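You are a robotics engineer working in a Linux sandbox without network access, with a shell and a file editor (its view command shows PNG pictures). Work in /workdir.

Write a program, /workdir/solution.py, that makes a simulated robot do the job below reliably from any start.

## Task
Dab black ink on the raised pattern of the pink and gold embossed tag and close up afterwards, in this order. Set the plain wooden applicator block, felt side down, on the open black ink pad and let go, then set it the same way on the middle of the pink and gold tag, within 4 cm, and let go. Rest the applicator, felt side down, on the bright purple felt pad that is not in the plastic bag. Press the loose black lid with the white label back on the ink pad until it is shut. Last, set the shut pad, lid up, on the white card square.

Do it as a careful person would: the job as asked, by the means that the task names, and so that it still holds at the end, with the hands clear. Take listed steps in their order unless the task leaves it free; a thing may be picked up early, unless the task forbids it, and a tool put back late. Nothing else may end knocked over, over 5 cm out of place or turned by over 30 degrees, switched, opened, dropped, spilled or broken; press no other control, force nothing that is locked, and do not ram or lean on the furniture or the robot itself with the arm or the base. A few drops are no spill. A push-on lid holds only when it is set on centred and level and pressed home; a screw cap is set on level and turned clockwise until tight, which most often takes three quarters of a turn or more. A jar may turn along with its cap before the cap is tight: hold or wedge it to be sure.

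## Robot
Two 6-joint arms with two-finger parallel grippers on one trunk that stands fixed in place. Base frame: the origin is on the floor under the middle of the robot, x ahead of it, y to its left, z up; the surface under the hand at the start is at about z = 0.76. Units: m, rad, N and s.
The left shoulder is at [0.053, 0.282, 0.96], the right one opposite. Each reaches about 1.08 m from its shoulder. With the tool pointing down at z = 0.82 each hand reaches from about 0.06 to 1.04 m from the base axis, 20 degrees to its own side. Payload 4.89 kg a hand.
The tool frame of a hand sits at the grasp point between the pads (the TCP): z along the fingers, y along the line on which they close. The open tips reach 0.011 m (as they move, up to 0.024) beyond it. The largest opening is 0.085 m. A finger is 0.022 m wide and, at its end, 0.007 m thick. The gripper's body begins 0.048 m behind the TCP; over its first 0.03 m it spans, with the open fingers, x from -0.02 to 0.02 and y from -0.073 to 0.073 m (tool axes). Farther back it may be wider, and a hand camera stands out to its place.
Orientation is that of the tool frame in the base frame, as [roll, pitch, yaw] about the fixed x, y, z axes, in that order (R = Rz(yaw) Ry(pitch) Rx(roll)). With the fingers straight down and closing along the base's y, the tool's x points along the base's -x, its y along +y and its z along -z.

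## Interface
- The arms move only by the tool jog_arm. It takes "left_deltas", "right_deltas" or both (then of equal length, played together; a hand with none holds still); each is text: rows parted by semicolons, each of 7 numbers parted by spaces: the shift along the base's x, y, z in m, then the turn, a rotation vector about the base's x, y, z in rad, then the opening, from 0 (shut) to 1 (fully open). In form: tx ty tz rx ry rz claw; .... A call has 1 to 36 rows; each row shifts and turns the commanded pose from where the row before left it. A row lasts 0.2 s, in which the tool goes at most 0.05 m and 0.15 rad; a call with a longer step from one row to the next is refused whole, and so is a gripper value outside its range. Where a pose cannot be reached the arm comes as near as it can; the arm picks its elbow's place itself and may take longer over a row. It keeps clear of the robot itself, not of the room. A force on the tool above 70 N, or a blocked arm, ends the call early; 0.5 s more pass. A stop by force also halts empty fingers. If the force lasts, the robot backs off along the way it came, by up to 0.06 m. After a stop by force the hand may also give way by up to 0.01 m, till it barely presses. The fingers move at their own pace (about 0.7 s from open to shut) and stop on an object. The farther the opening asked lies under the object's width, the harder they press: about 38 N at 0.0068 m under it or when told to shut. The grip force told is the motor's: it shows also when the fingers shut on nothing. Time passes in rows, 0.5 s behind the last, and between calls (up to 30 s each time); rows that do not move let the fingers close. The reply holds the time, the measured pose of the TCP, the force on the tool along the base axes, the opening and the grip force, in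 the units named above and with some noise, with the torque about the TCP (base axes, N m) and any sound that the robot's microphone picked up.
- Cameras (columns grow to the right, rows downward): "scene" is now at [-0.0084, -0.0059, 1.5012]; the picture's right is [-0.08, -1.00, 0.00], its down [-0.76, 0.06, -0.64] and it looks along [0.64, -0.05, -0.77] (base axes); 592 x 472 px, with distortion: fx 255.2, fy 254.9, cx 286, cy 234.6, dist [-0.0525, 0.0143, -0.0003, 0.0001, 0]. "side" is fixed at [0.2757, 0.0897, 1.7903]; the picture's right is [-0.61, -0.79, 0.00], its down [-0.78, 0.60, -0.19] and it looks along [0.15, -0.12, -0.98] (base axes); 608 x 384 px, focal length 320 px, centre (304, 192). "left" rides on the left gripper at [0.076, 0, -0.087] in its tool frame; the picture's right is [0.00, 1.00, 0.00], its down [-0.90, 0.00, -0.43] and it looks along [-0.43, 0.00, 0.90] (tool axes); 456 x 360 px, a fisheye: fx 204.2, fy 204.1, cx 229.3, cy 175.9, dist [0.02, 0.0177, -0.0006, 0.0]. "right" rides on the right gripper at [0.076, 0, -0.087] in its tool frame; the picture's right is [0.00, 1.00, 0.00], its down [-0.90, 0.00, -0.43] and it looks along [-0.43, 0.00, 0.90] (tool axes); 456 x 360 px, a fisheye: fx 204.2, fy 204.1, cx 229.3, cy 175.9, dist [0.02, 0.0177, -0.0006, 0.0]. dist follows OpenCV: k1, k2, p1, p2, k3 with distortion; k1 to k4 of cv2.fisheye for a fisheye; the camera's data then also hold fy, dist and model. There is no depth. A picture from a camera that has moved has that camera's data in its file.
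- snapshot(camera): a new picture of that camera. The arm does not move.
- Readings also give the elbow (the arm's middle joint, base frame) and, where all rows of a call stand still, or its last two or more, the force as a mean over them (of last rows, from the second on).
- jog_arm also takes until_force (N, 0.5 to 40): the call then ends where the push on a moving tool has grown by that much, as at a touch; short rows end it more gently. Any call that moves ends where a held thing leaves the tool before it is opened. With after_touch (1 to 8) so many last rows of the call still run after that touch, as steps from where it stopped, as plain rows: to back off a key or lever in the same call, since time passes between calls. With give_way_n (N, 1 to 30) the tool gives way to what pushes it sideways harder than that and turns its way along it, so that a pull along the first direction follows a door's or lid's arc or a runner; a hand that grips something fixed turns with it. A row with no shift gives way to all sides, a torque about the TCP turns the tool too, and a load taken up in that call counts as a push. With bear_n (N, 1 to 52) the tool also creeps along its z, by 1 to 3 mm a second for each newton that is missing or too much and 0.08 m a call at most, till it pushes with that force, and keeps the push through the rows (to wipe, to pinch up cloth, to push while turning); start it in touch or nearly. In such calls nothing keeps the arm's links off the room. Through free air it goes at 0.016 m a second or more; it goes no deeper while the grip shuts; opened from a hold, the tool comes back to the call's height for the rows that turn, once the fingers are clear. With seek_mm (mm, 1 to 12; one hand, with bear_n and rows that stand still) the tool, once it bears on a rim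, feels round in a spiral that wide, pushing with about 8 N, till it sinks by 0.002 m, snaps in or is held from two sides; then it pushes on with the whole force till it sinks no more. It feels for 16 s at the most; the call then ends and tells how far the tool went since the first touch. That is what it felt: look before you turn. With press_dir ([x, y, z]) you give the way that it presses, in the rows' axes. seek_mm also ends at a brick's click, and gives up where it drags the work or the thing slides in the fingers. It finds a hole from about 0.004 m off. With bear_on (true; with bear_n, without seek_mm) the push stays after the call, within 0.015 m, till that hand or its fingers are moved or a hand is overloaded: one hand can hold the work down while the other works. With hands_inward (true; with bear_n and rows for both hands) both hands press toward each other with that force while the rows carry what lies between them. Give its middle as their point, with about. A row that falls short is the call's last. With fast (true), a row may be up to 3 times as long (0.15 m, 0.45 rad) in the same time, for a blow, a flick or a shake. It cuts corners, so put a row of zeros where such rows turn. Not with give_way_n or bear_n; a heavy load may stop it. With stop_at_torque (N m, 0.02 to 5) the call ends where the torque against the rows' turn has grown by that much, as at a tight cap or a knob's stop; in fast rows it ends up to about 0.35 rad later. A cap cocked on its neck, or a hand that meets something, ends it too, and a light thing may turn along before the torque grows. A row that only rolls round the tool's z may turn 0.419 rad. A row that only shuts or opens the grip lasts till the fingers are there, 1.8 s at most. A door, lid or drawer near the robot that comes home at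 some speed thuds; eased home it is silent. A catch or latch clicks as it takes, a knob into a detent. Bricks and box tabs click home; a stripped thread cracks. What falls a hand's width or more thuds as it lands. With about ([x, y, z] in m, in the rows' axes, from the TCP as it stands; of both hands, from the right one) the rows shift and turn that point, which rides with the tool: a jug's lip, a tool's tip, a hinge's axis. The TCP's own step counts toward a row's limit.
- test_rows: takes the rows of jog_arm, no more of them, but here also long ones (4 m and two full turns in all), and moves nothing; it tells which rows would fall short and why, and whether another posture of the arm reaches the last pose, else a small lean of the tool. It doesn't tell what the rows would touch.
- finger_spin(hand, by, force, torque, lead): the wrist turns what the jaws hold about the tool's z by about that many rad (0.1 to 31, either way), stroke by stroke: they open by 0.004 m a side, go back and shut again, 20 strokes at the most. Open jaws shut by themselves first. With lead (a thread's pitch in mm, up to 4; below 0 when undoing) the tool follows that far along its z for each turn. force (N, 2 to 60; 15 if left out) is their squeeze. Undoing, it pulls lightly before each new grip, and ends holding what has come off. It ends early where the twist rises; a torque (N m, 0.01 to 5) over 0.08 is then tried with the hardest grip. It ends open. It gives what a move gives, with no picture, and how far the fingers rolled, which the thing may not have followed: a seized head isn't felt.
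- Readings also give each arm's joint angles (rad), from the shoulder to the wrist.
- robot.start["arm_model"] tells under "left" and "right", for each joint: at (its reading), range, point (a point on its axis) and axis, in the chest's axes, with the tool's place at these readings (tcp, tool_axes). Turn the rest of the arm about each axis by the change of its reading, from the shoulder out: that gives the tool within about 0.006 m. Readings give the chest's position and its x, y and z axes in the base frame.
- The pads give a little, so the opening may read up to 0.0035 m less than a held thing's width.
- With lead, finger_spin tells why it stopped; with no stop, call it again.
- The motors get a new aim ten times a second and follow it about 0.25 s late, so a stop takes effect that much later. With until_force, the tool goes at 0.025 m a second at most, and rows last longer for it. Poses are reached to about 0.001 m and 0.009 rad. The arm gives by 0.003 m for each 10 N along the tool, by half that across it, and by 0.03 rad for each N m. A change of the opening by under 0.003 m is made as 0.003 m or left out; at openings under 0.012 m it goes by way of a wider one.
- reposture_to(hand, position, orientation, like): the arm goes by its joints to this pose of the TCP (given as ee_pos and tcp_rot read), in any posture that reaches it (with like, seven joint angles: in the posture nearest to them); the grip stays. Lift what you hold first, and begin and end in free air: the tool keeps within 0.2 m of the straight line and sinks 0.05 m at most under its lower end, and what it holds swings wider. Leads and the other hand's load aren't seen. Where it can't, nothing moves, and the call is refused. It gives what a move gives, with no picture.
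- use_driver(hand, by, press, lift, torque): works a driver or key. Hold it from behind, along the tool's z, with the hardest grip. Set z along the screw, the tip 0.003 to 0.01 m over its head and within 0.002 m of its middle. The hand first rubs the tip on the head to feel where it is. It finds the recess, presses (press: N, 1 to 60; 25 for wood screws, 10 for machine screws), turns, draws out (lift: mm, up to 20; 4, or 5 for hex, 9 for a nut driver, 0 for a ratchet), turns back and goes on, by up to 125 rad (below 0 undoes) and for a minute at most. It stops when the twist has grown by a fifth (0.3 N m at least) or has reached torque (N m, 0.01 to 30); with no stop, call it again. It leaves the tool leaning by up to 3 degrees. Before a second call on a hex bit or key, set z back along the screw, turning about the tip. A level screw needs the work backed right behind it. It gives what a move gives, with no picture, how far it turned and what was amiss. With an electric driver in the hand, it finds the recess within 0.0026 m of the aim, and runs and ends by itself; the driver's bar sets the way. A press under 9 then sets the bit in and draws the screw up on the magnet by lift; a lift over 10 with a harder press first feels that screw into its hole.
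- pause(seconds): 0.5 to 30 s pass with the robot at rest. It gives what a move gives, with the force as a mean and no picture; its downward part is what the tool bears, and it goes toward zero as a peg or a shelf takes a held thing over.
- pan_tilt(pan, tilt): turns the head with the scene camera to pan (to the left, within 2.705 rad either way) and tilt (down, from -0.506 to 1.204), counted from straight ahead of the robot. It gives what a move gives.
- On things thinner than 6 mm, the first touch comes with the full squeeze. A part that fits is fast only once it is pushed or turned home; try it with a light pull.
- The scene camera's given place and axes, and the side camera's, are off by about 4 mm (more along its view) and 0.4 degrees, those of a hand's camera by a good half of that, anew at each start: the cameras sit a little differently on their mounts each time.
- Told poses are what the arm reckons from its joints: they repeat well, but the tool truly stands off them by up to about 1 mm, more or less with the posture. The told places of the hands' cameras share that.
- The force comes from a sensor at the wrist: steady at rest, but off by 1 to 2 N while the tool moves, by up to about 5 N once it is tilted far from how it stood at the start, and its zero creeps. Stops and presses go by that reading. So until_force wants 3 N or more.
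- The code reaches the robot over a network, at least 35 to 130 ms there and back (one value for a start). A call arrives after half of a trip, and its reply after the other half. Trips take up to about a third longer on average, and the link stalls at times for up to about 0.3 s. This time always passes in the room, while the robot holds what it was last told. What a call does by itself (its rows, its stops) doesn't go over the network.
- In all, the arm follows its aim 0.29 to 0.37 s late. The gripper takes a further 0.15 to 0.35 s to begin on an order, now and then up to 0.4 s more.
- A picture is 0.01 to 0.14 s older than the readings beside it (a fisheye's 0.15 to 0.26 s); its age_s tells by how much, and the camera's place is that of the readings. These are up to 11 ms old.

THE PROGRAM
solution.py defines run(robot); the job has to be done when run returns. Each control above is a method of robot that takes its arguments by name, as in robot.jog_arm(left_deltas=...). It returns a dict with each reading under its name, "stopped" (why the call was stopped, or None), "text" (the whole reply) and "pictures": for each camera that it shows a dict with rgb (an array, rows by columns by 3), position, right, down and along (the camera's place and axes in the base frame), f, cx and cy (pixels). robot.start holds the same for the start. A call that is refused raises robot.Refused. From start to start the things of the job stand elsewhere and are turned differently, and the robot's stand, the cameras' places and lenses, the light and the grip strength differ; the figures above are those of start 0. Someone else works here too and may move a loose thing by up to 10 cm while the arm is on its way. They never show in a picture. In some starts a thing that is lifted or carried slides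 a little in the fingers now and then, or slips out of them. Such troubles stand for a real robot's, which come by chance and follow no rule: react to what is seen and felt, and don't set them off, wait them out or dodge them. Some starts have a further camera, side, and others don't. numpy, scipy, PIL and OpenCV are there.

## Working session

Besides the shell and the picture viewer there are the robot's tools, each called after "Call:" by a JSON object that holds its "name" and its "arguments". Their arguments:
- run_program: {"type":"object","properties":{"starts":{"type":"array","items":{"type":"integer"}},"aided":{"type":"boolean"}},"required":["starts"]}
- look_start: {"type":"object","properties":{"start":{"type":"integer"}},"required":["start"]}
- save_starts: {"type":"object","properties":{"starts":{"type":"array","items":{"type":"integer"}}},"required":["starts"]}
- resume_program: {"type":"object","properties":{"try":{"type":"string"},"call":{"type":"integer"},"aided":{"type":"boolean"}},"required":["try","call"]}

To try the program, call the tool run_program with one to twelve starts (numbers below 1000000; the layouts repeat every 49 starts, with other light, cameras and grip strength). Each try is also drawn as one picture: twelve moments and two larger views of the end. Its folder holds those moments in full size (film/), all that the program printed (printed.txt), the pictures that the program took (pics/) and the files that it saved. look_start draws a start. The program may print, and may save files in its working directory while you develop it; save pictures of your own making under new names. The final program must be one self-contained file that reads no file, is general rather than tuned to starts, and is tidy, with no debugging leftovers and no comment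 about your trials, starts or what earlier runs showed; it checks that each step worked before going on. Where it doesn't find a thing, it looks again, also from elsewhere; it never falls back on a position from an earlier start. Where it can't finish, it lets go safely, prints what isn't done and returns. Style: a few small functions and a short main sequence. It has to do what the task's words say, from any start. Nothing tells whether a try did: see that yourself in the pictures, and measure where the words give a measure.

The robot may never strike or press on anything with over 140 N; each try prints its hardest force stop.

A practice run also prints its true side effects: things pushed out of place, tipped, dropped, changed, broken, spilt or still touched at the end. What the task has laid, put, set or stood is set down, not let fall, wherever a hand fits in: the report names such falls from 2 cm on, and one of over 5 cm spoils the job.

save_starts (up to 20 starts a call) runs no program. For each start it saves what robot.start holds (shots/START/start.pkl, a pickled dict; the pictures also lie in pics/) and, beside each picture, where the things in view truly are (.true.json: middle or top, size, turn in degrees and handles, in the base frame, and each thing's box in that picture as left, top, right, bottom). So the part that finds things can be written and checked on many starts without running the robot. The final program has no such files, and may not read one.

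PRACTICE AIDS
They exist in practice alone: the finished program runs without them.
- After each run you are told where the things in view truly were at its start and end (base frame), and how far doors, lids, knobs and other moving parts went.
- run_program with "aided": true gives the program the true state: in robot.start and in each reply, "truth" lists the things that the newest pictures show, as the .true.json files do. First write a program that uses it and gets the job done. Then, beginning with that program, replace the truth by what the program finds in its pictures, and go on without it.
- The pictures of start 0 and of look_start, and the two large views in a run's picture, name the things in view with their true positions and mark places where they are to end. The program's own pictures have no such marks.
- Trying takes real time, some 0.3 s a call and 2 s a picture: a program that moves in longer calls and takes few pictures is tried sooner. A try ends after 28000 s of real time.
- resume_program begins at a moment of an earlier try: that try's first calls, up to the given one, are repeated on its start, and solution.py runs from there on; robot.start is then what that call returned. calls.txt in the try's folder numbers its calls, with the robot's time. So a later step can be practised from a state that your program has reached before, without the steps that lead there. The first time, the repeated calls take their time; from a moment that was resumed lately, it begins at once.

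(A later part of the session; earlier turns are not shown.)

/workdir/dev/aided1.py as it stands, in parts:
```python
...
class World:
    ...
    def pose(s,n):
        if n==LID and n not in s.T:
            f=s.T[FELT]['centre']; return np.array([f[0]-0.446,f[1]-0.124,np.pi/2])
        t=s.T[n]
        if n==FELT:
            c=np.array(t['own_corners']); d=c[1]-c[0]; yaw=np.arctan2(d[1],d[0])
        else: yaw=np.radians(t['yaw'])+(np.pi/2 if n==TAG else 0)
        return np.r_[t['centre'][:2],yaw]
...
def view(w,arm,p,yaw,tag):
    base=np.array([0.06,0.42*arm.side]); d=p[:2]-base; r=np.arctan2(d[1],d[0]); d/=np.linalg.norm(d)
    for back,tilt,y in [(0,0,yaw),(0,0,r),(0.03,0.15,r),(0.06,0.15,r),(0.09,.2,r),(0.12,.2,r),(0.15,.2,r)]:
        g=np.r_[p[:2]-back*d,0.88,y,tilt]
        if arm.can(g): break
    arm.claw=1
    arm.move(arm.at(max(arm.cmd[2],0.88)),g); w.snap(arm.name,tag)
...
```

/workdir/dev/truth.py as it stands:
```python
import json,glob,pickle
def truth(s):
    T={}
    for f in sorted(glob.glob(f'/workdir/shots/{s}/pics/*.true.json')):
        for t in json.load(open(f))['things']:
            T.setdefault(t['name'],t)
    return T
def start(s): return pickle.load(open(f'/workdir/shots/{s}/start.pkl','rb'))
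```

Call:
{"name": "run_program", "arguments": {"starts": [2,12], "aided": true}}

```text
start 2: the program ran to its end; ended at 111 s after 79 calls; force stops 0; side effects: none; picture: runs/019_start2/film.png
truly, at the start (base frame, m): wooden ink applicator middle [0.702, 0.139, 0.773], turned 78.0 degrees; black ink pad middle [0.613, -0.16, 0.768], turned -141.0 degrees; inked embossed tag middle [0.31, 0.179, 0.761], turned -153.0 degrees; purple felt pad middle [0.866, 0.124, 0.761], its own corners [[0.841, 0.131, 0.761], [0.866, 0.103, 0.761], [0.886, 0.113, 0.761], [0.868, 0.147, 0.761]], 100% lying open; white mount board square middle [0.447, -0.208, 0.761], turned -172.0 degrees; press lever middle [0.818, -0.385, 0.997], turned to -0.0 degrees (shut 0.0, open 80.0); upper die middle [0.762, -0.385, 0.848], slid to -0.0 (shut 0.0, open 0.038); fluted lid middle [0.621, 0.339, 0.78], turned -120.0 degrees; embossing powder jar middle [0.621, 0.339, 0.771], turned -120.0 degrees; embossing press middle [0.77, -0.385, 0.837], turned -90.0 degrees; stained craft sheet middle [0.698, 0.125, 0.761], its own corners [[0.552, 0.226, 0.76], [0.566, 0.006, 0.76], [0.844, 0.024, 0.76], [0.83, 0.244, 0.76]], 100% lying open; ink pad lid middle [0.42, 0.0, 0.766], turned -90.0 degrees; smooth foil tag middle [0.78, -0.211, 0.761], turned -94.0 degrees; green felt pad middle [0.744, 0.335, 0.77], its own corners [[0.723, 0.345, 0.766], [0.739, 0.313, 0.771], [0.764, 0.323, 0.774], [0.751, 0.357, 0.77]], 100% lying open; speckled grey felt pad middle [0.776, 0.245, 0.762], its own corners [[0.753, 0.261, 0.761], [0.754, 0.232, 0.762], [0.798, 0.23, 0.762], [0.798, 0.258, 0.761]], 100% lying open; clean felt pad middle [0.745, 0.327, 0.763], its own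 corners [[0.735, 0.348, 0.762], [0.721, 0.326, 0.764], [0.755, 0.307, 0.765], [0.77, 0.328, 0.762]], 100% lying open
truly, at the end (base frame, m): wooden ink applicator middle [0.68, -0.027, 0.773], turned 78.0 degrees; black ink pad middle [0.613, -0.16, 0.768], turned -141.0 degrees; inked embossed tag middle [0.31, 0.179, 0.761], turned -153.0 degrees; purple felt pad middle [0.866, 0.124, 0.761], its own corners [[0.841, 0.131, 0.761], [0.866, 0.103, 0.761], [0.886, 0.113, 0.761], [0.868, 0.147, 0.761]], 100% lying open; white mount board square middle [0.447, -0.208, 0.761], turned -172.0 degrees; fluted lid middle [0.621, 0.339, 0.78], turned -120.0 degrees; embossing powder jar middle [0.621, 0.339, 0.771], turned -120.0 degrees; foil tape roll middle [0.706, 0.397, 0.768], turned -90.0 degrees
truly, parts that move: press lever turns from 0 (shut) to 80 (open) degrees: -0 at the start, -0 to -0 on the way, -0 at the end; upper die slides from 0 (shut) to 38 (open) mm: -0 at the start, -0 to -0 on the way, -0 at the end
grip 0.763 0.763 [0.0, 0.7, 1.0] [-0.1, -0.1]
up 0.78 0.778 [0.1, 0.4, -0.8] [-0.4, 0.3]
pin 0.779 0.778 [0.0, 0.2, -0.5] [-2.0, 6.6]
2 0.781 0.778 [0.2, 0.8, -0.5] [-1.8, 6.7]
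4 0.778 0.778 [0.0, 0.6, -0.7] [-2.0, 6.6]
6 0.778 0.778 [0.0, 0.7, -0.7] [-1.9, 6.7]
8 0.778 0.778 [0.0, 0.5, -0.8] [-2.0, 6.8]
10 0.779 0.779 [0.1, 0.6, -0.5] [-1.9, 6.9]
12 0.779 0.779 [-0.4, 0.1, -0.5] [-1.6, 6.8]
14 0.779 0.779 [-0.4, 0.5, -0.6] [-2.1, 6.7]
16 0.778 0.778 [0.2, 0.3, -0.3] [-2.1, 6.9]
18 0.778 0.778 [-0.4, 0.6, -0.3] [-2.1, 6.9]
20 0.778 0.778 [0.2, 0.7, -0.3] [-2.1, 6.8]
25 0.78 0.778 [0.5, 0.1, -0.2] [-1.8, 6.4]
30 0.778 0.778 [0.4, 0.3, -0.2] [-2.0, 6.7]
35 0.778 0.778 [0.1, 0.9, -0.4] [-2.1, 6.5]
40 0.779 0.778 [0.2, 0.9, 0.2] [-2.0, 6.9]
45 0.781 0.779 [0.1, 0.6, 0.2] [-2.1, 6.8]
50 0.761 0.778 [0.3, 1.2, 0.0] [-2.1, 6.5]
away 0.761 0.802 [0.1, 0.7, -0.1] [-2.1, 6.8]
down 0.761 0.763 [0.7, 0.8, 0.1] [0.0, 0.2]

start 12: the program ran to its end; ended at 109 s after 79 calls; force stops 0; side effects: none; picture: runs/019_start12/film.png
truly, at the start (base frame, m): wooden ink applicator middle [0.712, 0.058, 0.773], turned 109.0 degrees; black ink pad middle [0.576, -0.125, 0.768], turned -9.0 degrees; inked embossed tag middle [0.406, 0.248, 0.761], turned -135.0 degrees; purple felt pad middle [0.866, 0.124, 0.761], its own corners [[0.841, 0.131, 0.761], [0.866, 0.103, 0.761], [0.886, 0.113, 0.761], [0.868, 0.147, 0.761]], 100% lying open; white mount board square middle [0.362, -0.278, 0.761], turned 68.0 degrees; upper die middle [0.762, -0.385, 0.848], slid to -0.0 (shut 0.0, open 0.038); press lever middle [0.818, -0.385, 0.997], turned to -0.0 degrees (shut 0.0, open 80.0); smooth foil tag middle [0.78, -0.211, 0.761], turned -94.0 degrees; embossing press middle [0.77, -0.385, 0.837], turned -90.0 degrees; embossed silver tag middle [0.755, -0.099, 0.761], turned -82.0 degrees; fluted lid middle [0.621, 0.339, 0.78],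 turned -120.0 degrees; embossing powder jar middle [0.621, 0.339, 0.771], turned -120.0 degrees; stained craft sheet middle [0.698, 0.125, 0.761], its own corners [[0.552, 0.226, 0.76], [0.566, 0.006, 0.76], [0.844, 0.024, 0.76], [0.83, 0.244, 0.76]], 100% lying open; ink pad lid middle [0.42, 0.0, 0.766], turned -90.0 degrees; heat tool switch middle [0.985, -0.205, 0.811], slid to 0.0 (shut 0.0, open 0.01); heat tool middle [0.985, -0.188, 0.784], turned -90.0 degrees
truly, at the end (base frame, m): wooden ink applicator middle [0.68, -0.027, 0.773], turned 109.0 degrees; black ink pad middle [0.576, -0.125, 0.768], turned -9.0 degrees; inked embossed tag middle [0.406, 0.248, 0.761], turned -135.0 degrees; purple felt pad middle [0.866, 0.124, 0.761], its own corners [[0.841, 0.131, 0.761], [0.866, 0.103, 0.761], [0.886, 0.113, 0.761], [0.868, 0.147, 0.761]], 100% lying open; white mount board square middle [0.362, -0.278, 0.761], turned 68.0 degrees; fluted lid middle [0.621, 0.339, 0.78], turned -120.0 degrees; embossing powder jar middle [0.621, 0.339, 0.771], turned -120.0 degrees; foil tape roll middle [0.706, 0.397, 0.768], turned -90.0 degrees
truly, parts that move: upper die slides from 0 (shut) to 38 (open) mm: -0 at the start, -0 to -0 on the way, -0 at the end; press lever turns from 0 (shut) to 80 (open) degrees: -0 at the start, -0 to -0 on the way, -0 at the end; heat tool switch slides from 0 (shut) to 10 (open) mm: 0 at the start, 0 to 0 on the way, 0 at the end
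grip 0.763 0.763 [0.1, 0.4, -0.2] [-0.1, -0.1]
up 0.779 0.777 [-0.3, 0.2, -0.7] [0.0, -0.5]
pin 0.788 0.778 [0.1, 0.0, -1.0] [0.6, 7.1]
2 0.784 0.778 [0.3, 0.4, -0.7] [0.8, 7.1]
4 0.784 0.778 [-0.7, 0.1, -0.5] [0.7, 7.1]
6 0.779 0.778 [-0.1, 0.4, -0.5] [0.6, 7.2]
8 0.779 0.778 [-0.3, 0.4, 0.0] [0.8, 7.4]
10 0.779 0.778 [0.4, 0.1, -0.1] [0.6, 7.5]
12 0.78 0.778 [1.1, 0.1, -0.7] [0.7, 7.5]
14 0.779 0.778 [0.3, 0.6, -0.6] [0.5, 7.5]
16 0.779 0.778 [0.5, 0.4, -0.3] [0.6, 7.5]
18 0.778 0.778 [-0.1, 0.4, -0.1] [0.7, 7.5]
20 0.778 0.778 [0.3, 0.3, -0.6] [0.6, 7.5]
25 0.778 0.778 [-0.1, 0.8, -0.4] [0.7, 7.3]
30 0.777 0.777 [0.1, 0.7, -0.4] [0.8, 7.5]
35 0.778 0.778 [0.0, 0.7, -1.0] [0.7, 7.2]
40 0.778 0.778 [-0.2, 0.0, -1.0] [1.0, 7.6]
45 0.779 0.778 [-0.4, 0.4, -0.6] [0.6, 7.3]
50 0.761 0.778 [-0.2, 0.4, -0.8] [0.4, 7.6]
away 0.761 0.801 [0.1, 0.6, -0.1] [0.2, 7.5]
down 0.761 0.763 [0.2, 0.7, -0.1] [0.0, 0.0]
```

```bash
cd /workdir && cat > dev/motion.py <<'EOF'
# ---------------------------------------------------------------- arms

def wrap(angle, period=2 * np.pi):
    return (angle + period / 2) % period - period / 2


def heading(angle):
    return np.array([np.cos(angle), np.sin(angle)])


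def tool_axes(yaw, tilt):
    """Fingers down, closing level, leaning by tilt so that they point out along yaw."""
    return Rotation.from_euler('yz', [-tilt, yaw]).as_matrix() @ np.diag([-1.0, 1.0, -1.0])


def tip_pose(xy, z, yaw, tilt, opening):
    """The pose [x, y, z, yaw, tilt] of the TCP that has the fingertips over xy, their lowest edge at z."""
    beyond = 0.011 + 0.055 * (np.sqrt(1 - ((opening / 2 - 0.005) / 0.057) ** 2) - 0.753)
    pad_middle = np.r_[xy, z + 0.011 * np.sin(tilt) + 0.008 * np.cos(tilt)]
    return np.r_[pad_middle - tool_axes(yaw, tilt)[:, 2] * (beyond - 0.008), yaw, tilt]


def raised(pose, by):
    return pose + [0, 0, by, 0, 0]


class Arm:
    """One hand: keeps the commanded pose [x, y, z, yaw, tilt] and the latest readings."""

    def __init__(self, robot, name):
        self.robot, self.name = robot, name
        self.side = 1 if name == 'left' else -1
        self.model = robot.start['arm_model'][name]
        self.chest = np.array(robot.start['chest position'])
        self.base = (self.chest + self.model['point'][0])[:2]
        self.reply = robot.start
        self.opening = OPEN
        self.pose = self.measured()

    def measured(self):
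        axes = Rotation.from_euler('xyz', self.reply[self.name + '_tcp_rot']).as_matrix()
        return np.r_[self.reply[self.name + '_ee_pos'], np.arctan2(-axes[0, 1], axes[1, 1]), np.arcsin(-axes[2, 0])]

    def width(self):
        return self.reply[self.name + '_gripper_width']

    def bearing(self, place):
        return np.arctan2(place[1] - self.base[1], place[0] - self.base[0])

    def forward(self, joints):
        """The TCP, the tool's axes and the Jacobian at these joint angles."""
        turn, shift, axes, points = np.eye(3), self.chest, [], []
        for axis, point, angle in zip(self.model['axis'], self.model['point'], joints - self.model['at']):
            axes.append(turn @ axis)
            points.append(turn @ point + shift)
            joint = cv2.Rodrigues(np.multiply(axis, angle))[0]
            shift, turn = shift + turn @ (point - joint @ point), turn @ joint
        tcp = turn @ self.model['tcp'] + shift
        jacobian = np.c_[np.cross(axes, tcp - points), 0.3 * np.array(axes)].T
        return tcp, turn @ np.transpose(self.model['tool_axes']), jacobian

    def reaches(self, pose):
        """Whether the arm gets there with its elbow and wrist away from their ends."""
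        joints, wanted = np.array(self.model['at']), tool_axes(*pose[3:])
        for _ in range(25):
            tcp, axes, jacobian = self.forward(joints)
            error = np.r_[pose[:3] - tcp, 0.3 * cv2.Rodrigues(wanted @ axes.T)[0].ravel()]
            if np.linalg.norm(error) < 5e-4:
                return 0.25 < joints[3] < 2.8 and abs(joints[5] - np.pi / 2) < 1.1 and abs(joints[6]) < 2.3
            change = jacobian.T @ np.linalg.solve(jacobian @ jacobian.T + 1e-4 * np.eye(6), error)
            joints = np.clip(joints + change * min(1, 0.5 / np.abs(change).max()), *np.transpose(self.model['range']))
        return False

    def jog(self, rows, **options):
        text = ';'.join(' '.join('%.6f' % v for v in [*row, self.opening / OPEN]) for row in rows)
        self.reply = self.robot.jog_arm(**{self.name + '_deltas': text}, **options)

    def move(self, *goals, step=0.04, **options):
        """Go straight through the goals. False if the arm was stopped or fell short."""
        path = [self.pose]
        for goal in goals:
            way = goal - path[-1]
            count = int(max(np.linalg.norm(way[:3]) / step, np.linalg.norm(way[3:]) / 0.14)) + 1
            path += list(np.linspace(path[-1], goal, count + 1)[1:])
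        for first in range(0, len(path) - 1, 36):
            part = path[first:first + 37]
            self.jog([np.r_[b[:3] - a[:3], cv2.Rodrigues(tool_axes(*b[3:]) @ tool_axes(*a[3:]).T)[0].ravel()]
                      for a, b in zip(part, part[1:])], **options)
            self.pose = part[-1]
            if self.reply['stopped'] or 'out of reach' in self.reply['text']:
                self.pose = self.measured()
                return False
        return True

    def at_height(self, z):
        return np.r_[self.pose[:2], z, self.pose[3:]]

    def travel(self, goal):
        """Move an empty hand to goal, over everything that stands on the table."""
        z = max(goal[2], TRAVEL_Z)
        return self.move(self.at_height(max(self.pose[2], TRAVEL_Z)), np.r_[goal[:2], z, goal[3:]], goal)

    def lower(self, z, force=4, step=0.003):
        """Go down towards z. True if the hand met something on the way."""
        start = self.pose
        if self.move(self.at_height(z), step=step, until_force=force):
            return False
        if "row's line" in (self.reply['stopped'] or ''):
            self.pose = np.r_[start[:2], self.pose[2], start[3:]]
        return True

    def grip(self, opening):
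        self.opening = min(opening, OPEN)
        self.jog([np.zeros(6)])

    def park(self):
        """Stand aside, clear of the work and of the scene camera's view."""
        rest = np.array([0.36, 0.52 * self.side, 1.0, 0, 0])
        if np.linalg.norm(self.pose - rest) > 0.01:
            self.move(self.at_height(max(self.pose[2], TRAVEL_Z + 0.03)), rest)

    def picture(self):
        return self.robot.snapshot(camera=self.name)['pictures'][self.name]
EOF
python3 - <<'EOF'
import sys; sys.path.insert(0,'/workdir/dev')
from truth import *
s=start(3); print([k for k in s]); m=s['arm_model']['left']; print(m['point'],m['range'],m['axis']); print(s['pictures']['left'].keys())
import numpy as np
print({tuple(np.round(start(i)['chest position'],3)) for i in range(49)} if 'chest position' in s else None)
EOF
grep -h "stopped in\|out of reach\|left the tool" runs/007*/printed.txt runs/013_start9/log.txt | sed 's/.*\[.\(stopped\|right hand\|left hand\)/\1/' | cut -c1-200 | sort | uniq -c | sort -rn | head -5
```

```text
['stopped', 'text', 't', 'left_ee_pos', 'left_tcp_rot', 'left_wrist_force', 'left_moment', 'left_gripper_width', 'left_gripper_force', 'left_joint angles', 'left_elbow', 'right_ee_pos', 'right_tcp_rot', 'right_wrist_force', 'right_moment', 'right_gripper_width', 'right_gripper_force', 'right_joint angles', 'right_elbow', 'chest position', 'chest axes', 'head pan, tilt', 'pictures', 'arm_model']
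[[0.06, 0.42, 0.0], [0.0789, 0.2833, 0.0], [0.0789, 0.2833, 0.0], [0.2027, 0.4327, 0.4002], [0.5604, 0.4822, 0.2475], [0.5778, 0.3564, 0.2475], [0.677, 0.3701, 0.1477]] [[-2.96706, 2.96706], [-1.65806, 1.95477], [0.0, 0.0], [0.03491, 2.86234], [-1.15192, 4.76475], [-2.96706, 2.96706], [-3.05433, 3.05433]] [[0.0, 0.0, -1.0], [-0.1372, 0.9905, 0.0], [0.0, 0.0, 0.0], [-0.1372, 0.9905, 0.0], [0.1372, -0.9905, 0.0], [0.9905, 0.1372, 0.002], [-0.002, 0.0001, 1.0]]
dict_keys(['position', 'right', 'down', 'along', 'f', 'cx', 'cy', 'fy', 'dist', 'model', 'age_s', 'rgb'])
{(np.float64(0.0), np.float64(-0.0), np.float64(0.96))}
      3 stopped in row 20 (right hand): the force on the tool changed by as much as was asked; the commanded pose now ']
      2 stopped in row 21 (left hand): the force on the tool changed by as much as was asked; the commanded pose now l']
      2 stopped in row 20 (left hand): the force on the tool changed by as much as was asked; the commanded pose now l']
      2 stopped in row 16 (right hand): the force on the tool changed by as much as was asked; the commanded pose now ']
      2 stopped in row 16 (left hand): the force on the tool changed by as much as was asked; the commanded pose now l']
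```

```bash
cd /workdir; ls; ls dev; cat dev/motion.py; cat dev/aidlib.py
```

```text
dev
pics
runs
shots
solution.py
start0
a.png
aided1.py
aidlib.py
b.png
base.py
cam.py
exp_down.py
exp_felt.py
exp_fine.py
exp_press.py
exp_slide.py
exp_slow.py
exp_stretch.py
exp_tips.py
exp_wipe.py
h.png
kin.py
m0.png
m12.png
m24.png
m36.png
motion.py
truth.py
v.png
# ---------------------------------------------------------------- arms

def wrap(angle, period=2 * np.pi):
    return (angle + period / 2) % period - period / 2


def heading(angle):
    return np.array([np.cos(angle), np.sin(angle)])


def tool_axes(yaw, tilt):
    """Fingers down, closing level, leaning by tilt so that they point out along yaw."""
    return Rotation.from_euler('yz', [-tilt, yaw]).as_matrix() @ np.diag([-1.0, 1.0, -1.0])


def tip_pose(xy, z, yaw, tilt, opening):
    """The pose [x, y, z, yaw, tilt] of the TCP that has the fingertips over xy, their lowest edge at z."""
    beyond = 0.011 + 0.055 * (np.sqrt(1 - ((opening / 2 - 0.005) / 0.057) ** 2) - 0.753)
    pad_middle = np.r_[xy, z + 0.011 * np.sin(tilt) + 0.008 * np.cos(tilt)]
    return np.r_[pad_middle - tool_axes(yaw, tilt)[:, 2] * (beyond - 0.008), yaw, tilt]


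def raised(pose, by):
    return pose + [0, 0, by, 0, 0]


class Arm:
    """One hand: keeps the commanded pose [x, y, z, yaw, tilt] and the latest readings."""

    def __init__(self, robot, name):
        self.robot, self.name = robot, name
        self.side = 1 if name == 'left' else -1
        self.model = robot.start['arm_model'][name]
        self.chest = np.array(robot.start['chest position'])
        self.base = (self.chest + self.model['point'][0])[:2]
        self.reply = robot.start
        self.opening = OPEN
        self.pose = self.measured()

    def measured(self):
        axes = Rotation.from_euler('xyz', self.reply[self.name + '_tcp_rot']).as_matrix()
        return np.r_[self.reply[self.name + '_ee_pos'], np.arctan2(-axes[0, 1], axes[1, 1]), np.arcsin(-axes[2, 0])]

    def width(self):
        return self.reply[self.name + '_gripper_width']

    def bearing(self, place):
        return np.arctan2(place[1] - self.base[1], place[0] - self.base[0])

    def forward(self, joints):
        """The TCP, the tool's axes and the Jacobian at these joint angles."""
        turn, shift, axes, points = np.eye(3), self.chest, [], []
        for axis, point, angle in zip(self.model['axis'], self.model['point'], joints - self.model['at']):
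            axes.append(turn @ axis)
            points.append(turn @ point + shift)
            joint = cv2.Rodrigues(np.multiply(axis, angle))[0]
            shift, turn = shift + turn @ (point - joint @ point), turn @ joint
        tcp = turn @ self.model['tcp'] + shift
        jacobian = np.c_[np.cross(axes, tcp - points), 0.3 * np.array(axes)].T
        return tcp, turn @ np.transpose(self.model['tool_axes']), jacobian

    def reaches(self, pose):
        """Whether the arm gets there with its elbow and wrist away from their ends."""
        joints, wanted = np.array(self.model['at']), tool_axes(*pose[3:])
        for _ in range(25):
            tcp, axes, jacobian = self.forward(joints)
            error = np.r_[pose[:3] - tcp, 0.3 * cv2.Rodrigues(wanted @ axes.T)[0].ravel()]
            if np.linalg.norm(error) < 5e-4:
                return 0.25 < joints[3] < 2.8 and abs(joints[5] - np.pi / 2) < 1.1 and abs(joints[6]) < 2.3
            change = jacobian.T @ np.linalg.solve(jacobian @ jacobian.T + 1e-4 * np.eye(6), error)
            joints = np.clip(joints + change * min(1, 0.5 / np.abs(change).max()), *np.transpose(self.model['range']))
        return False

    def jog(self, rows, **options):
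        text = ';'.join(' '.join('%.6f' % v for v in [*row, self.opening / OPEN]) for row in rows)
        self.reply = self.robot.jog_arm(**{self.name + '_deltas': text}, **options)

    def move(self, *goals, step=0.04, **options):
        """Go straight through the goals. False if the arm was stopped or fell short."""
        path = [self.pose]
        for goal in goals:
            way = goal - path[-1]
            count = int(max(np.linalg.norm(way[:3]) / step, np.linalg.norm(way[3:]) / 0.14)) + 1
            path += list(np.linspace(path[-1], goal, count + 1)[1:])
        for first in range(0, len(path) - 1, 36):
            part = path[first:first + 37]
            self.jog([np.r_[b[:3] - a[:3], cv2.Rodrigues(tool_axes(*b[3:]) @ tool_axes(*a[3:]).T)[0].ravel()]
                      for a, b in zip(part, part[1:])], **options)
            self.pose = part[-1]
            if self.reply['stopped'] or 'out of reach' in self.reply['text']:
                self.pose = self.measured()
                return False
        return True

    def at_height(self, z):
        return np.r_[self.pose[:2], z, self.pose[3:]]

    def travel(self, goal):
        """Move an empty hand to goal, over everything that stands on the table."""
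        z = max(goal[2], TRAVEL_Z)
        return self.move(self.at_height(max(self.pose[2], TRAVEL_Z)), np.r_[goal[:2], z, goal[3:]], goal)

    def lower(self, z, force=4, step=0.003):
        """Go down towards z. True if the hand met something on the way."""
        start = self.pose
        if self.move(self.at_height(z), step=step, until_force=force):
            return False
        if "row's line" in (self.reply['stopped'] or ''):
            self.pose = np.r_[start[:2], self.pose[2], start[3:]]
        return True

    def grip(self, opening):
        self.opening = min(opening, OPEN)
        self.jog([np.zeros(6)])

    def park(self):
        """Stand aside, clear of the work and of the scene camera's view."""
        rest = np.array([0.36, 0.52 * self.side, 1.0, 0, 0])
        if np.linalg.norm(self.pose - rest) > 0.01:
            self.move(self.at_height(max(self.pose[2], TRAVEL_Z + 0.03)), rest)

    def picture(self):
        return self.robot.snapshot(camera=self.name)['pictures'][self.name]
import numpy as np, cv2, pickle, itertools
from scipy.spatial.transform import Rotation as Rot
TABLE=0.76
def rot(yaw,tilt=0.):
    return Rot.from_euler('yz',[-tilt,yaw]).as_matrix()@np.diag([-1.,1,-1])
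def wrap(a,p=2*np.pi): return (a+p/2)%p-p/2
def tip(w): return 0.011+0.055*(np.sqrt(1-((w/2-0.005)/0.057)**2)-0.753)
def fk(m,q):
    R=np.eye(3);t=np.array([0,0,0.96]);ax=[];pt=[]
    for a,p,q0,qi in zip(m['axis'],m['point'],m['at'],q):
        a=np.array(a);p=np.array(p)
        ax.append(R@a);pt.append(R@p+t)
        Ri=cv2.Rodrigues(a*(qi-q0))[0]
        t=t+R@(p-Ri@p);R=R@Ri
    return R@m['tcp']+t,R@np.array(m['tool_axes']).T,np.array(ax),np.array(pt)
def ik(m,pose):
    q=np.array(m['at'],float);lo,hi=np.array(m['range']).T; R=rot(*pose[3:])
    for i in range(40):
        p1,R1,ax,pt=fk(m,q)
        e=np.r_[pose[:3]-p1,0.3*cv2.Rodrigues(R@R1.T)[0].ravel()]
        if np.linalg.norm(e)<5e-4: return q
        J=np.c_[np.cross(ax,p1-pt),0.3*ax].T
        dq=J.T@np.linalg.solve(J@J.T+1e-4*np.eye(6),e)
        q=np.clip(q+dq*min(1,0.5/np.abs(dq).max()),lo,hi)
class Arm:
    def __init__(s,w,name):
        s.w=w;s.name=name;s.model=w.robot.start['arm_model'][name];s.claw=1.
        s.side=1 if name=='left' else -1
        s.cmd=s.measured()
    def measured(s):
        o=s.w.last; R=Rot.from_euler('xyz',o[s.name+'_tcp_rot']).as_matrix()
        yaw=np.arctan2(-R[0,1],R[1,1]); tilt=np.arcsin(-R[2,0])
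        return np.r_[o[s.name+'_ee_pos'],yaw,tilt]
    def width(s): return s.w.last[s.name+'_gripper_width']
    def can(s,pose):
        q=ik(s.model,np.array(pose,float))
        return q is not None and 0.2<q[3]<2.8 and abs(q[6])<2.3 and abs(q[5]-np.pi/2)<1.1
    def jog(s,rows,**k):
        txt=';'.join(' '.join('%.6f'%v for v in [*r,s.claw]) for r in rows)
        o=s.w.note(s.w.robot.jog_arm(**{s.name+'_deltas':txt},**k)); h=s.name
        extra=[l[:110] for l in o['text'].split('\n') if not l.startswith(('left_','right_','t:','chest','head','left joints','right joints'))]
        print(' ',h[0],len(rows),k,'->',o['t'],o[h+'_ee_pos'],np.round(np.degrees(s.measured()[3:]),1),o[h+'_wrist_force'],o[h+'_gripper_width'],o[h+'_gripper_force'],extra)
        return o
    def move(s,*goals,step=0.04,**k):
        path=[s.cmd]
        for g in goals:
            g=np.array(g,float);a=path[-1];d=g-a
            n=max(1,int(np.ceil(max(np.linalg.norm(d[:3])/step,np.linalg.norm(d[3:])/0.14))))
            path+=[a+d*(i+1)/n for i in range(n)]
        for i in range(0,len(path)-1,36):
            seg=path[i:i+37]
            rows=[np.r_[b[:3]-a[:3],Rot.from_matrix(rot(*b[3:])@rot(*a[3:]).T).as_rotvec()] for a,b in zip(seg,seg[1:])]
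            o=s.jog(rows,**k); s.cmd=seg[-1]
            if o['stopped']:
                m=s.measured()
                if 'row\'s line' in o['stopped'] and np.allclose(seg[0][[0,1,3,4]],seg[-1][[0,1,3,4]]): s.cmd=np.r_[seg[0][:2],m[2],seg[0][3:]]
                else: s.cmd=m
                break
        if np.linalg.norm(s.cmd[:3]-s.measured()[:3])>0.003: print('  OFF',s.cmd,s.measured())
        return o
    def at(s,z): return np.r_[s.cmd[:2],z,s.cmd[3:]]
    def grip(s,w): s.claw=min(1,w/0.085); return s.jog([np.zeros(6)])
    def park(s):
        g=[0.36,0.52*s.side,1.0,0,0]
        if np.linalg.norm(s.cmd-g)>0.01:
            s.claw=1; s.move(s.at(max(s.cmd[2],0.92)),g)
APP,PAD,TAG,FELT,LID,CARD='wooden ink applicator','black ink pad','inked embossed tag','purple felt pad','ink pad lid','white mount board square'
class World:
    def __init__(s,robot):
        s.robot=robot;s.last=robot.start;s.T={};s.pics=[];s.note(robot.start)
        s.arms=[Arm(s,'left'),Arm(s,'right')]
    def note(s,o):
        for t in o.get('truth') or []:
            n=t['name']
            if n in s.T and np.linalg.norm(np.subtract(t['centre'],s.T[n]['centre']))>0.003 and n not in('clean felt pad','bottle cap',"applicator's hook tape",'used brown applicator felt'):
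                print('MOVED',n,s.T[n]['centre'],s.T[n].get('yaw'),'->',t['centre'],t.get('yaw'),t.get('tilt'))
            s.T[n]=t
        if 'left_ee_pos' in o: s.last=o
        return o
    def snap(s,c,tag):
        o=s.note(s.robot.snapshot(camera=c)); print('  snap',c,tag)
        s.pics.append((tag,c,o['pictures'][c],{k:v for k,v in s.last.items() if k not in('pictures','truth','arm_model')},{n:t for n,t in s.T.items() if n in(APP,PAD,TAG,FELT,LID,CARD)},[t['name'] for t in o['truth']]))
    def pose(s,n):
        if n==LID and n not in s.T:
            f=s.T[FELT]['centre']; return np.array([f[0]-0.446,f[1]-0.124,np.pi/2])
        t=s.T[n]
        if n==FELT:
            c=np.array(t['own_corners']); d=c[1]-c[0]; yaw=np.arctan2(d[1],d[0])
        else: yaw=np.radians(t['yaw'])+(np.pi/2 if n==TAG else 0)
        return np.r_[t['centre'][:2],yaw]
    def use(s,arm):
        for a in s.arms:
            if a is not arm: a.park()
SIZE={APP:(0.056,0.036),LID:(0.096,0.066),PAD:(0.096,0.066)}
def grasp_pose(xy,yaw,tilt,width,foot,clear):
    z=rot(yaw,tilt)[:,2]
    up=0.008
    pt=np.r_[xy,foot+clear+0.011*np.sin(tilt)+up*np.cos(tilt)]
    return np.r_[pt-z*(tip(width)-up),yaw,tilt]
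def plan(w,thing,src,dst,foot,top,carry):
    opts=[]
    clear=0.005 if thing==APP else 0.003
    for arm in w.arms:
        base=np.array([0.06,0.42*arm.side])
        rs=np.arctan2(*(src[:2]-base)[::-1]); rd=np.arctan2(*(dst[:2]-base)[::-1])
        for k in range(4):
            if thing!=APP and k%2: continue
            width=SIZE[thing][1-k%2]
            for dev in ((0,-.2,.2) if thing==APP else (0,)):
              y0=rs+wrap(src[2]+k*np.pi/2+dev-rs)
              for m in range(12 if thing==APP else 4):
                off=m*np.pi/6 if thing==APP else m*np.pi/2
                mis=abs(wrap(off,np.pi))
                if thing==LID and mis>0.1: continue
                if thing==PAD: mis=0
                y1=rd+wrap(dst[2]+k*np.pi/2+off-rd)
                for tilt in np.radians(np.arange(0,51,5)):
                    cost=6*tilt+0.6*(k%2)+5*abs(dev)+0.5*mis+0.3*(abs(y0-rs)**2+abs(y1-rd)**2)+2*(np.linalg.norm(src[:2]-base)+np.linalg.norm(dst[:2]-base))
                    opts.append((cost,arm,width,y0,y1,tilt))
    opts.sort(key=lambda o:o[0]); memo={}
    def can(arm,p):
        key=(arm.name,*np.round(p,4))
        if key not in memo: memo[key]=arm.can(p)
        return memo[key]
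    for cost,arm,width,y0,y1,tilt in opts:
        a=grasp_pose(src[:2],y0,tilt,width,foot,clear); b=grasp_pose(dst[:2],y1,tilt,width,top,clear)
        if can(arm,a) and can(arm,b): return arm,width,a,b
def view(w,arm,p,yaw,tag):
    base=np.array([0.06,0.42*arm.side]); d=p[:2]-base; r=np.arctan2(d[1],d[0]); d/=np.linalg.norm(d)
    for back,tilt,y in [(0,0,yaw),(0,0,r),(0.03,0.15,r),(0.06,0.15,r),(0.09,.2,r),(0.12,.2,r),(0.15,.2,r)]:
        g=np.r_[p[:2]-back*d,0.88,y,tilt]
        if arm.can(g): break
    arm.claw=1
    arm.move(arm.at(max(arm.cmd[2],0.88)),g); w.snap(arm.name,tag)
def transfer(w,thing,target,tag):
    top={PAD:TABLE+(0.016 if thing==APP else 0.009),TAG:TABLE+0.001,FELT:TABLE+0.003,CARD:TABLE+0.002}[target]
    for attempt in range(6):
        print('TRANSFER',thing,target,attempt)
        w.snap('scene',tag+':scene')
        def replan():
            foot=w.T[thing]['foot_top_z'][0]-(0.003 if thing==APP else 0) if thing in w.T else TABLE
            return (*plan(w,thing,w.pose(thing),w.pose(target),foot,top,0),foot)
        arm,width,a,b,foot=replan(); w.use(arm)
        view(w,arm,w.pose(target),b[3],tag+':target')
        view(w,arm,w.pose(thing),a[3],tag+':thing')
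        arm2,width,a,b,foot=replan()
        if arm2 is not arm: continue
        print('PLAN',arm.name,width,np.round(a,3),np.round(b,3),w.T[thing].get('tilt'))
        p0=w.pose(thing)
        arm.claw=min(1,(width+0.016)/0.085)
        arm.move(np.r_[a[:2],0.88,a[3:]],a+[0,0,0.035,0,0]); w.snap(arm.name,tag+':hover')
        if np.linalg.norm(w.pose(thing)[:2]-p0[:2])>0.004: continue
        o=arm.move(a,step=0.005,until_force=6)
        if o['stopped']: print('BLOCKED'); arm.move(arm.at(0.88)); continue
        arm.grip(0); w.snap(arm.name,tag+':grip')
        if abs(arm.width()-width)>0.004: print('MISS'); arm.grip(0.085); arm.move(arm.at(0.88)); continue
        zc=a[2]-foot+TABLE+0.035
        o=arm.move(arm.at(zc),np.r_[b[:2],zc,b[3:]],step=0.025)
        w.snap(arm.name,tag+':over')
        t=w.T[thing]; print('HELD',t['centre'],t['yaw'],t['tilt'],'exp z',foot)
        if arm.width()<width-0.005: print('LOST'); arm.grip(0.085); arm.move(arm.at(0.88)); continue
        d=w.pose(target)-w.pose(thing)
        if np.linalg.norm(d[:2])>0.003 or thing==LID:
            print('CORR',d); b[:2]+=d[:2]
            if thing==LID: b[3]+=wrap(d[2],np.pi)
            arm.move(np.r_[b[:2],zc,b[3:]],step=0.025)
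        o=arm.move(arm.at(b[2]-0.006),step=0.002,until_force=3.5); print('TOUCH',arm.measured()[2]-b[2])
        if thing==LID:
            o=arm.move(arm.at(arm.cmd[2]-0.014),step=0.0007,until_force=25); print('PRESS',arm.measured()[2]-b[2], 'snap' in o['text'])
        arm.grip(width+0.016); arm.move(arm.at(0.86)); arm.grip(0.085); w.snap(arm.name,tag+':after')
        d=w.pose(target)-w.pose(thing); print('RESULT',d[:2],w.T[thing]['tilt'],w.T[thing]['foot_top_z'])
        if np.linalg.norm(d[:2])<0.012: return True
```

```bash
cd /workdir; cat dev/aided1.py | tail -80; cat dev/exp_fine.py; cat dev/cam.py; cat dev/truth.py
```

```text
        base=np.array([0.06,0.42*arm.side])
        rs=np.arctan2(*(src[:2]-base)[::-1]); rd=np.arctan2(*(dst[:2]-base)[::-1])
        for k in range(4):
            if thing!=APP and k%2: continue
            width=SIZE[thing][1-k%2]
            for dev in ((0,-.2,.2) if thing==APP else (0,)):
              y0=rs+wrap(src[2]+k*np.pi/2+dev-rs)
              for m in range(12 if thing==APP else 4):
                off=m*np.pi/6 if thing==APP else m*np.pi/2
                mis=abs(wrap(off,np.pi))
                if thing==LID and mis>0.1: continue
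                if thing==PAD: mis=0
                y1=rd+wrap(dst[2]+k*np.pi/2+off-rd)
                for tilt in np.radians(np.arange(0,51,5)):
                    cost=6*tilt+0.6*(k%2)+5*abs(dev)+0.5*mis+0.3*(abs(y0-rs)**2+abs(y1-rd)**2)+2*(np.linalg.norm(src[:2]-base)+np.linalg.norm(dst[:2]-base))
                    opts.append((cost,arm,width,y0,y1,tilt))
    opts.sort(key=lambda o:o[0]); memo={}
    def can(arm,p):
        key=(arm.name,*np.round(p,4))
        if key not in memo: memo[key]=arm.can(p)
        return memo[key]
    for cost,arm,width,y0,y1,tilt in opts:
        a=grasp_pose(src[:2],y0,tilt,width,foot,clear); b=grasp_pose(dst[:2],y1,tilt,width,top,clear)
        if can(arm,a) and can(arm,b): return arm,width,a,b
def view(w,arm,p,yaw,tag):
    base=np.array([0.06,0.42*arm.side]); d=p[:2]-base; r=np.arctan2(d[1],d[0]); d/=np.linalg.norm(d)
    for back,tilt,y in [(0,0,yaw),(0,0,r),(0.03,0.15,r),(0.06,0.15,r),(0.09,.2,r),(0.12,.2,r),(0.15,.2,r)]:
        g=np.r_[p[:2]-back*d,0.88,y,tilt]
        if arm.can(g): break
    arm.claw=1
    arm.move(arm.at(max(arm.cmd[2],0.88)),g); w.snap(arm.name,tag)
def transfer(w,thing,target,tag):
    top={PAD:TABLE+(0.016 if thing==APP else 0.009),TAG:TABLE+0.001,FELT:TABLE+0.003,CARD:TABLE+0.002}[target]
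    for attempt in range(6):
        print('TRANSFER',thing,target,attempt)
        w.snap('scene',tag+':scene')
        def replan():
            foot=w.T[thing]['foot_top_z'][0]-(0.003 if thing==APP else 0) if thing in w.T else TABLE
            return (*plan(w,thing,w.pose(thing),w.pose(target),foot,top,0),foot)
        arm,width,a,b,foot=replan(); w.use(arm)
        view(w,arm,w.pose(target),b[3],tag+':target')
        view(w,arm,w.pose(thing),a[3],tag+':thing')
        arm2,width,a,b,foot=replan()
        if arm2 is not arm: continue
        print('PLAN',arm.name,width,np.round(a,3),np.round(b,3),w.T[thing].get('tilt'))
        p0=w.pose(thing)
        arm.claw=min(1,(width+0.016)/0.085)
        arm.move(np.r_[a[:2],0.88,a[3:]],a+[0,0,0.035,0,0]); w.snap(arm.name,tag+':hover')
        if np.linalg.norm(w.pose(thing)[:2]-p0[:2])>0.004: continue
        o=arm.move(a,step=0.005,until_force=6)
        if o['stopped']: print('BLOCKED'); arm.move(arm.at(0.88)); continue
        arm.grip(0); w.snap(arm.name,tag+':grip')
        if abs(arm.width()-width)>0.004: print('MISS'); arm.grip(0.085); arm.move(arm.at(0.88)); continue
        zc=a[2]-foot+TABLE+0.035
        o=arm.move(arm.at(zc),np.r_[b[:2],zc,b[3:]],step=0.025)
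        w.snap(arm.name,tag+':over')
        t=w.T[thing]; print('HELD',t['centre'],t['yaw'],t['tilt'],'exp z',foot)
        if arm.width()<width-0.005: print('LOST'); arm.grip(0.085); arm.move(arm.at(0.88)); continue
        d=w.pose(target)-w.pose(thing)
        if np.linalg.norm(d[:2])>0.003 or thing==LID:
            print('CORR',d); b[:2]+=d[:2]
            if thing==LID: b[3]+=wrap(d[2],np.pi)
            arm.move(np.r_[b[:2],zc,b[3:]],step=0.025)
        o=arm.move(arm.at(b[2]-0.006),step=0.002,until_force=3.5); print('TOUCH',arm.measured()[2]-b[2])
        if thing==LID:
            o=arm.move(arm.at(arm.cmd[2]-0.014),step=0.0007,until_force=25); print('PRESS',arm.measured()[2]-b[2], 'snap' in o['text'])
        arm.grip(width+0.016); arm.move(arm.at(0.86)); arm.grip(0.085); w.snap(arm.name,tag+':after')
        d=w.pose(target)-w.pose(thing); print('RESULT',d[:2],w.T[thing]['tilt'],w.T[thing]['foot_top_z'])
        if np.linalg.norm(d[:2])<0.012: return True
def run(robot):
    w=World(robot)
    try:
        for a in w.arms: a.park()
        w.note(robot.pan_tilt(pan=0.0,tilt=0.85))
        for th,ta,tag in ((APP,PAD,'1'),(APP,TAG,'2'),(APP,FELT,'3'),(LID,PAD,'4'),(PAD,CARD,'5')):
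            if not transfer(w,th,ta,tag): print('FAILED',tag); break
        for a in w.arms: a.park()
        w.snap('scene','end')
    finally:
        pickle.dump(w.pics,open('pics.pkl','wb'))

def run(robot):
    log=open('log.txt','w'); say=print
    globals()['print']=lambda *a,**k: say(*a,file=log,flush=True)
    w=World(robot)
    for a in w.arms: a.park()
    w.note(robot.pan_tilt(pan=0.0,tilt=0.85)); w.snap('scene','s')
    def sh(tag):
        w.note(robot.pause(seconds=0.6)); F=w.last[lift.name+'_wrist_force']; M=w.last[lift.name+'_moment']; G=w.last[pin.name+'_wrist_force']
        w.snap('scene',tag)
        t=w.T.get('stained craft sheet'); a=w.T[APP]; say(tag,t['top_z'],a['foot_top_z'][0],F,G[1:]); return t['top_z']
    L,R=w.arms; p=w.pose(APP)
    lift,pin=R,L
    q=p[:2]+[0,0.085*pin.side]
    yaw=wrap(p[2]+0.6*lift.side,np.pi)-0.6*lift.side
    a=grasp_pose(p[:2],yaw,0,0.036,0.76,0.008)
    g=grasp_pose(q,-pin.side*np.radians(65),0.6,0.0,0.76,0.0)
    lift.claw=0.55; lift.move(np.r_[a[:2],0.88,a[3:]],a+[0,0,.02,0,0]); lift.move(a,step=0.01); lift.grip(0); sh('grip')
    lift.move(lift.at(a[2]+0.015),step=0.002); sh('up')
    pin.claw=0; pin.move(np.r_[g[:2],0.88,g[3:]],g+[0,0,.025,0,0]); pin.move(g-[0,0,.01,0,0],step=0.002,until_force=4)
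    pin.move(pin.at(pin.cmd[2]-0.003),step=0.002); sh('pin')
    b=lift.cmd.copy()
    for d in list(range(2,21,2))+list(range(25,101,5)):
        lift.move(b+[0,d*0.001*lift.side,0,0,0],step=0.0005)
        if sh(str(d))<0.772: break
    lift.move(lift.at(0.83)); lift.move(lift.cmd-[0,0.1,0,0,0]); sh('away')
    pin.move(pin.at(0.86)); pin.park(); lift.move(np.r_[0.68,-0.025,0.83,lift.cmd[3:]])
    lift.move(lift.at(0.78),step=0.004,until_force=3.5); lift.grip(0.05); lift.move(lift.at(0.86)); lift.park(); sh('down'); robot.pan_tilt(pan=0.0,tilt=-0.4)
import numpy as np, cv2
def project(p, pts):
    d=np.asarray(pts,float)-p['position']
    x,y,z=d@np.asarray(p['right']),d@np.asarray(p['down']),d@np.asarray(p['along'])
    k=p.get('dist'); fy=p.get('fy',p['f'])
    if p.get('model')=='fisheye':
        r=np.hypot(x,y)+1e-12; t=np.arctan2(r,z); t2=t*t
        s=t*(1+t2*(k[0]+t2*(k[1]+t2*(k[2]+t2*k[3]))))/r
        u,v=x*s,y*s
    else:
        z=np.maximum(z,1e-3); u,v=x/z,y/z
        if k is not None:
            r2=u*u+v*v; g=1+r2*(k[0]+r2*(k[1]+r2*k[4]))
            u,v=u*g+2*k[2]*u*v+k[3]*(r2+2*u*u), v*g+k[2]*(r2+2*v*v)+2*k[3]*u*v
    return np.stack([p['f']*u+p['cx'],fy*v+p['cy']],-1)
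def ortho(p,c,half,res,z):
    hx,hy=(half,half) if np.isscalar(half) else half
    xs=c[0]+hx-np.arange(int(2*hx/res))*res; ys=c[1]+hy-np.arange(int(2*hy/res))*res
    X,Y=np.meshgrid(xs,ys,indexing='ij')
    uv=project(p,np.stack([X,Y,np.full_like(X,z)],-1)).astype(np.float32)
    return cv2.remap(p['rgb'],uv[...,0],uv[...,1],cv2.INTER_CUBIC)
def sheet(ims,n):
    ims=list(ims)
    while len(ims)%n: ims.append(np.zeros_like(ims[0]))
    return np.vstack([np.hstack(ims[i:i+n]) for i in range(0,len(ims),n)])
def save(f,im): cv2.imwrite(f,np.ascontiguousarray(im[...,::-1]))
import json,glob,pickle
def truth(s):
    T={}
    for f in sorted(glob.glob(f'/workdir/shots/{s}/pics/*.true.json')):
        for t in json.load(open(f))['things']:
            T.setdefault(t['name'],t)
    return T
def start(s): return pickle.load(open(f'/workdir/shots/{s}/start.pkl','rb'))
```

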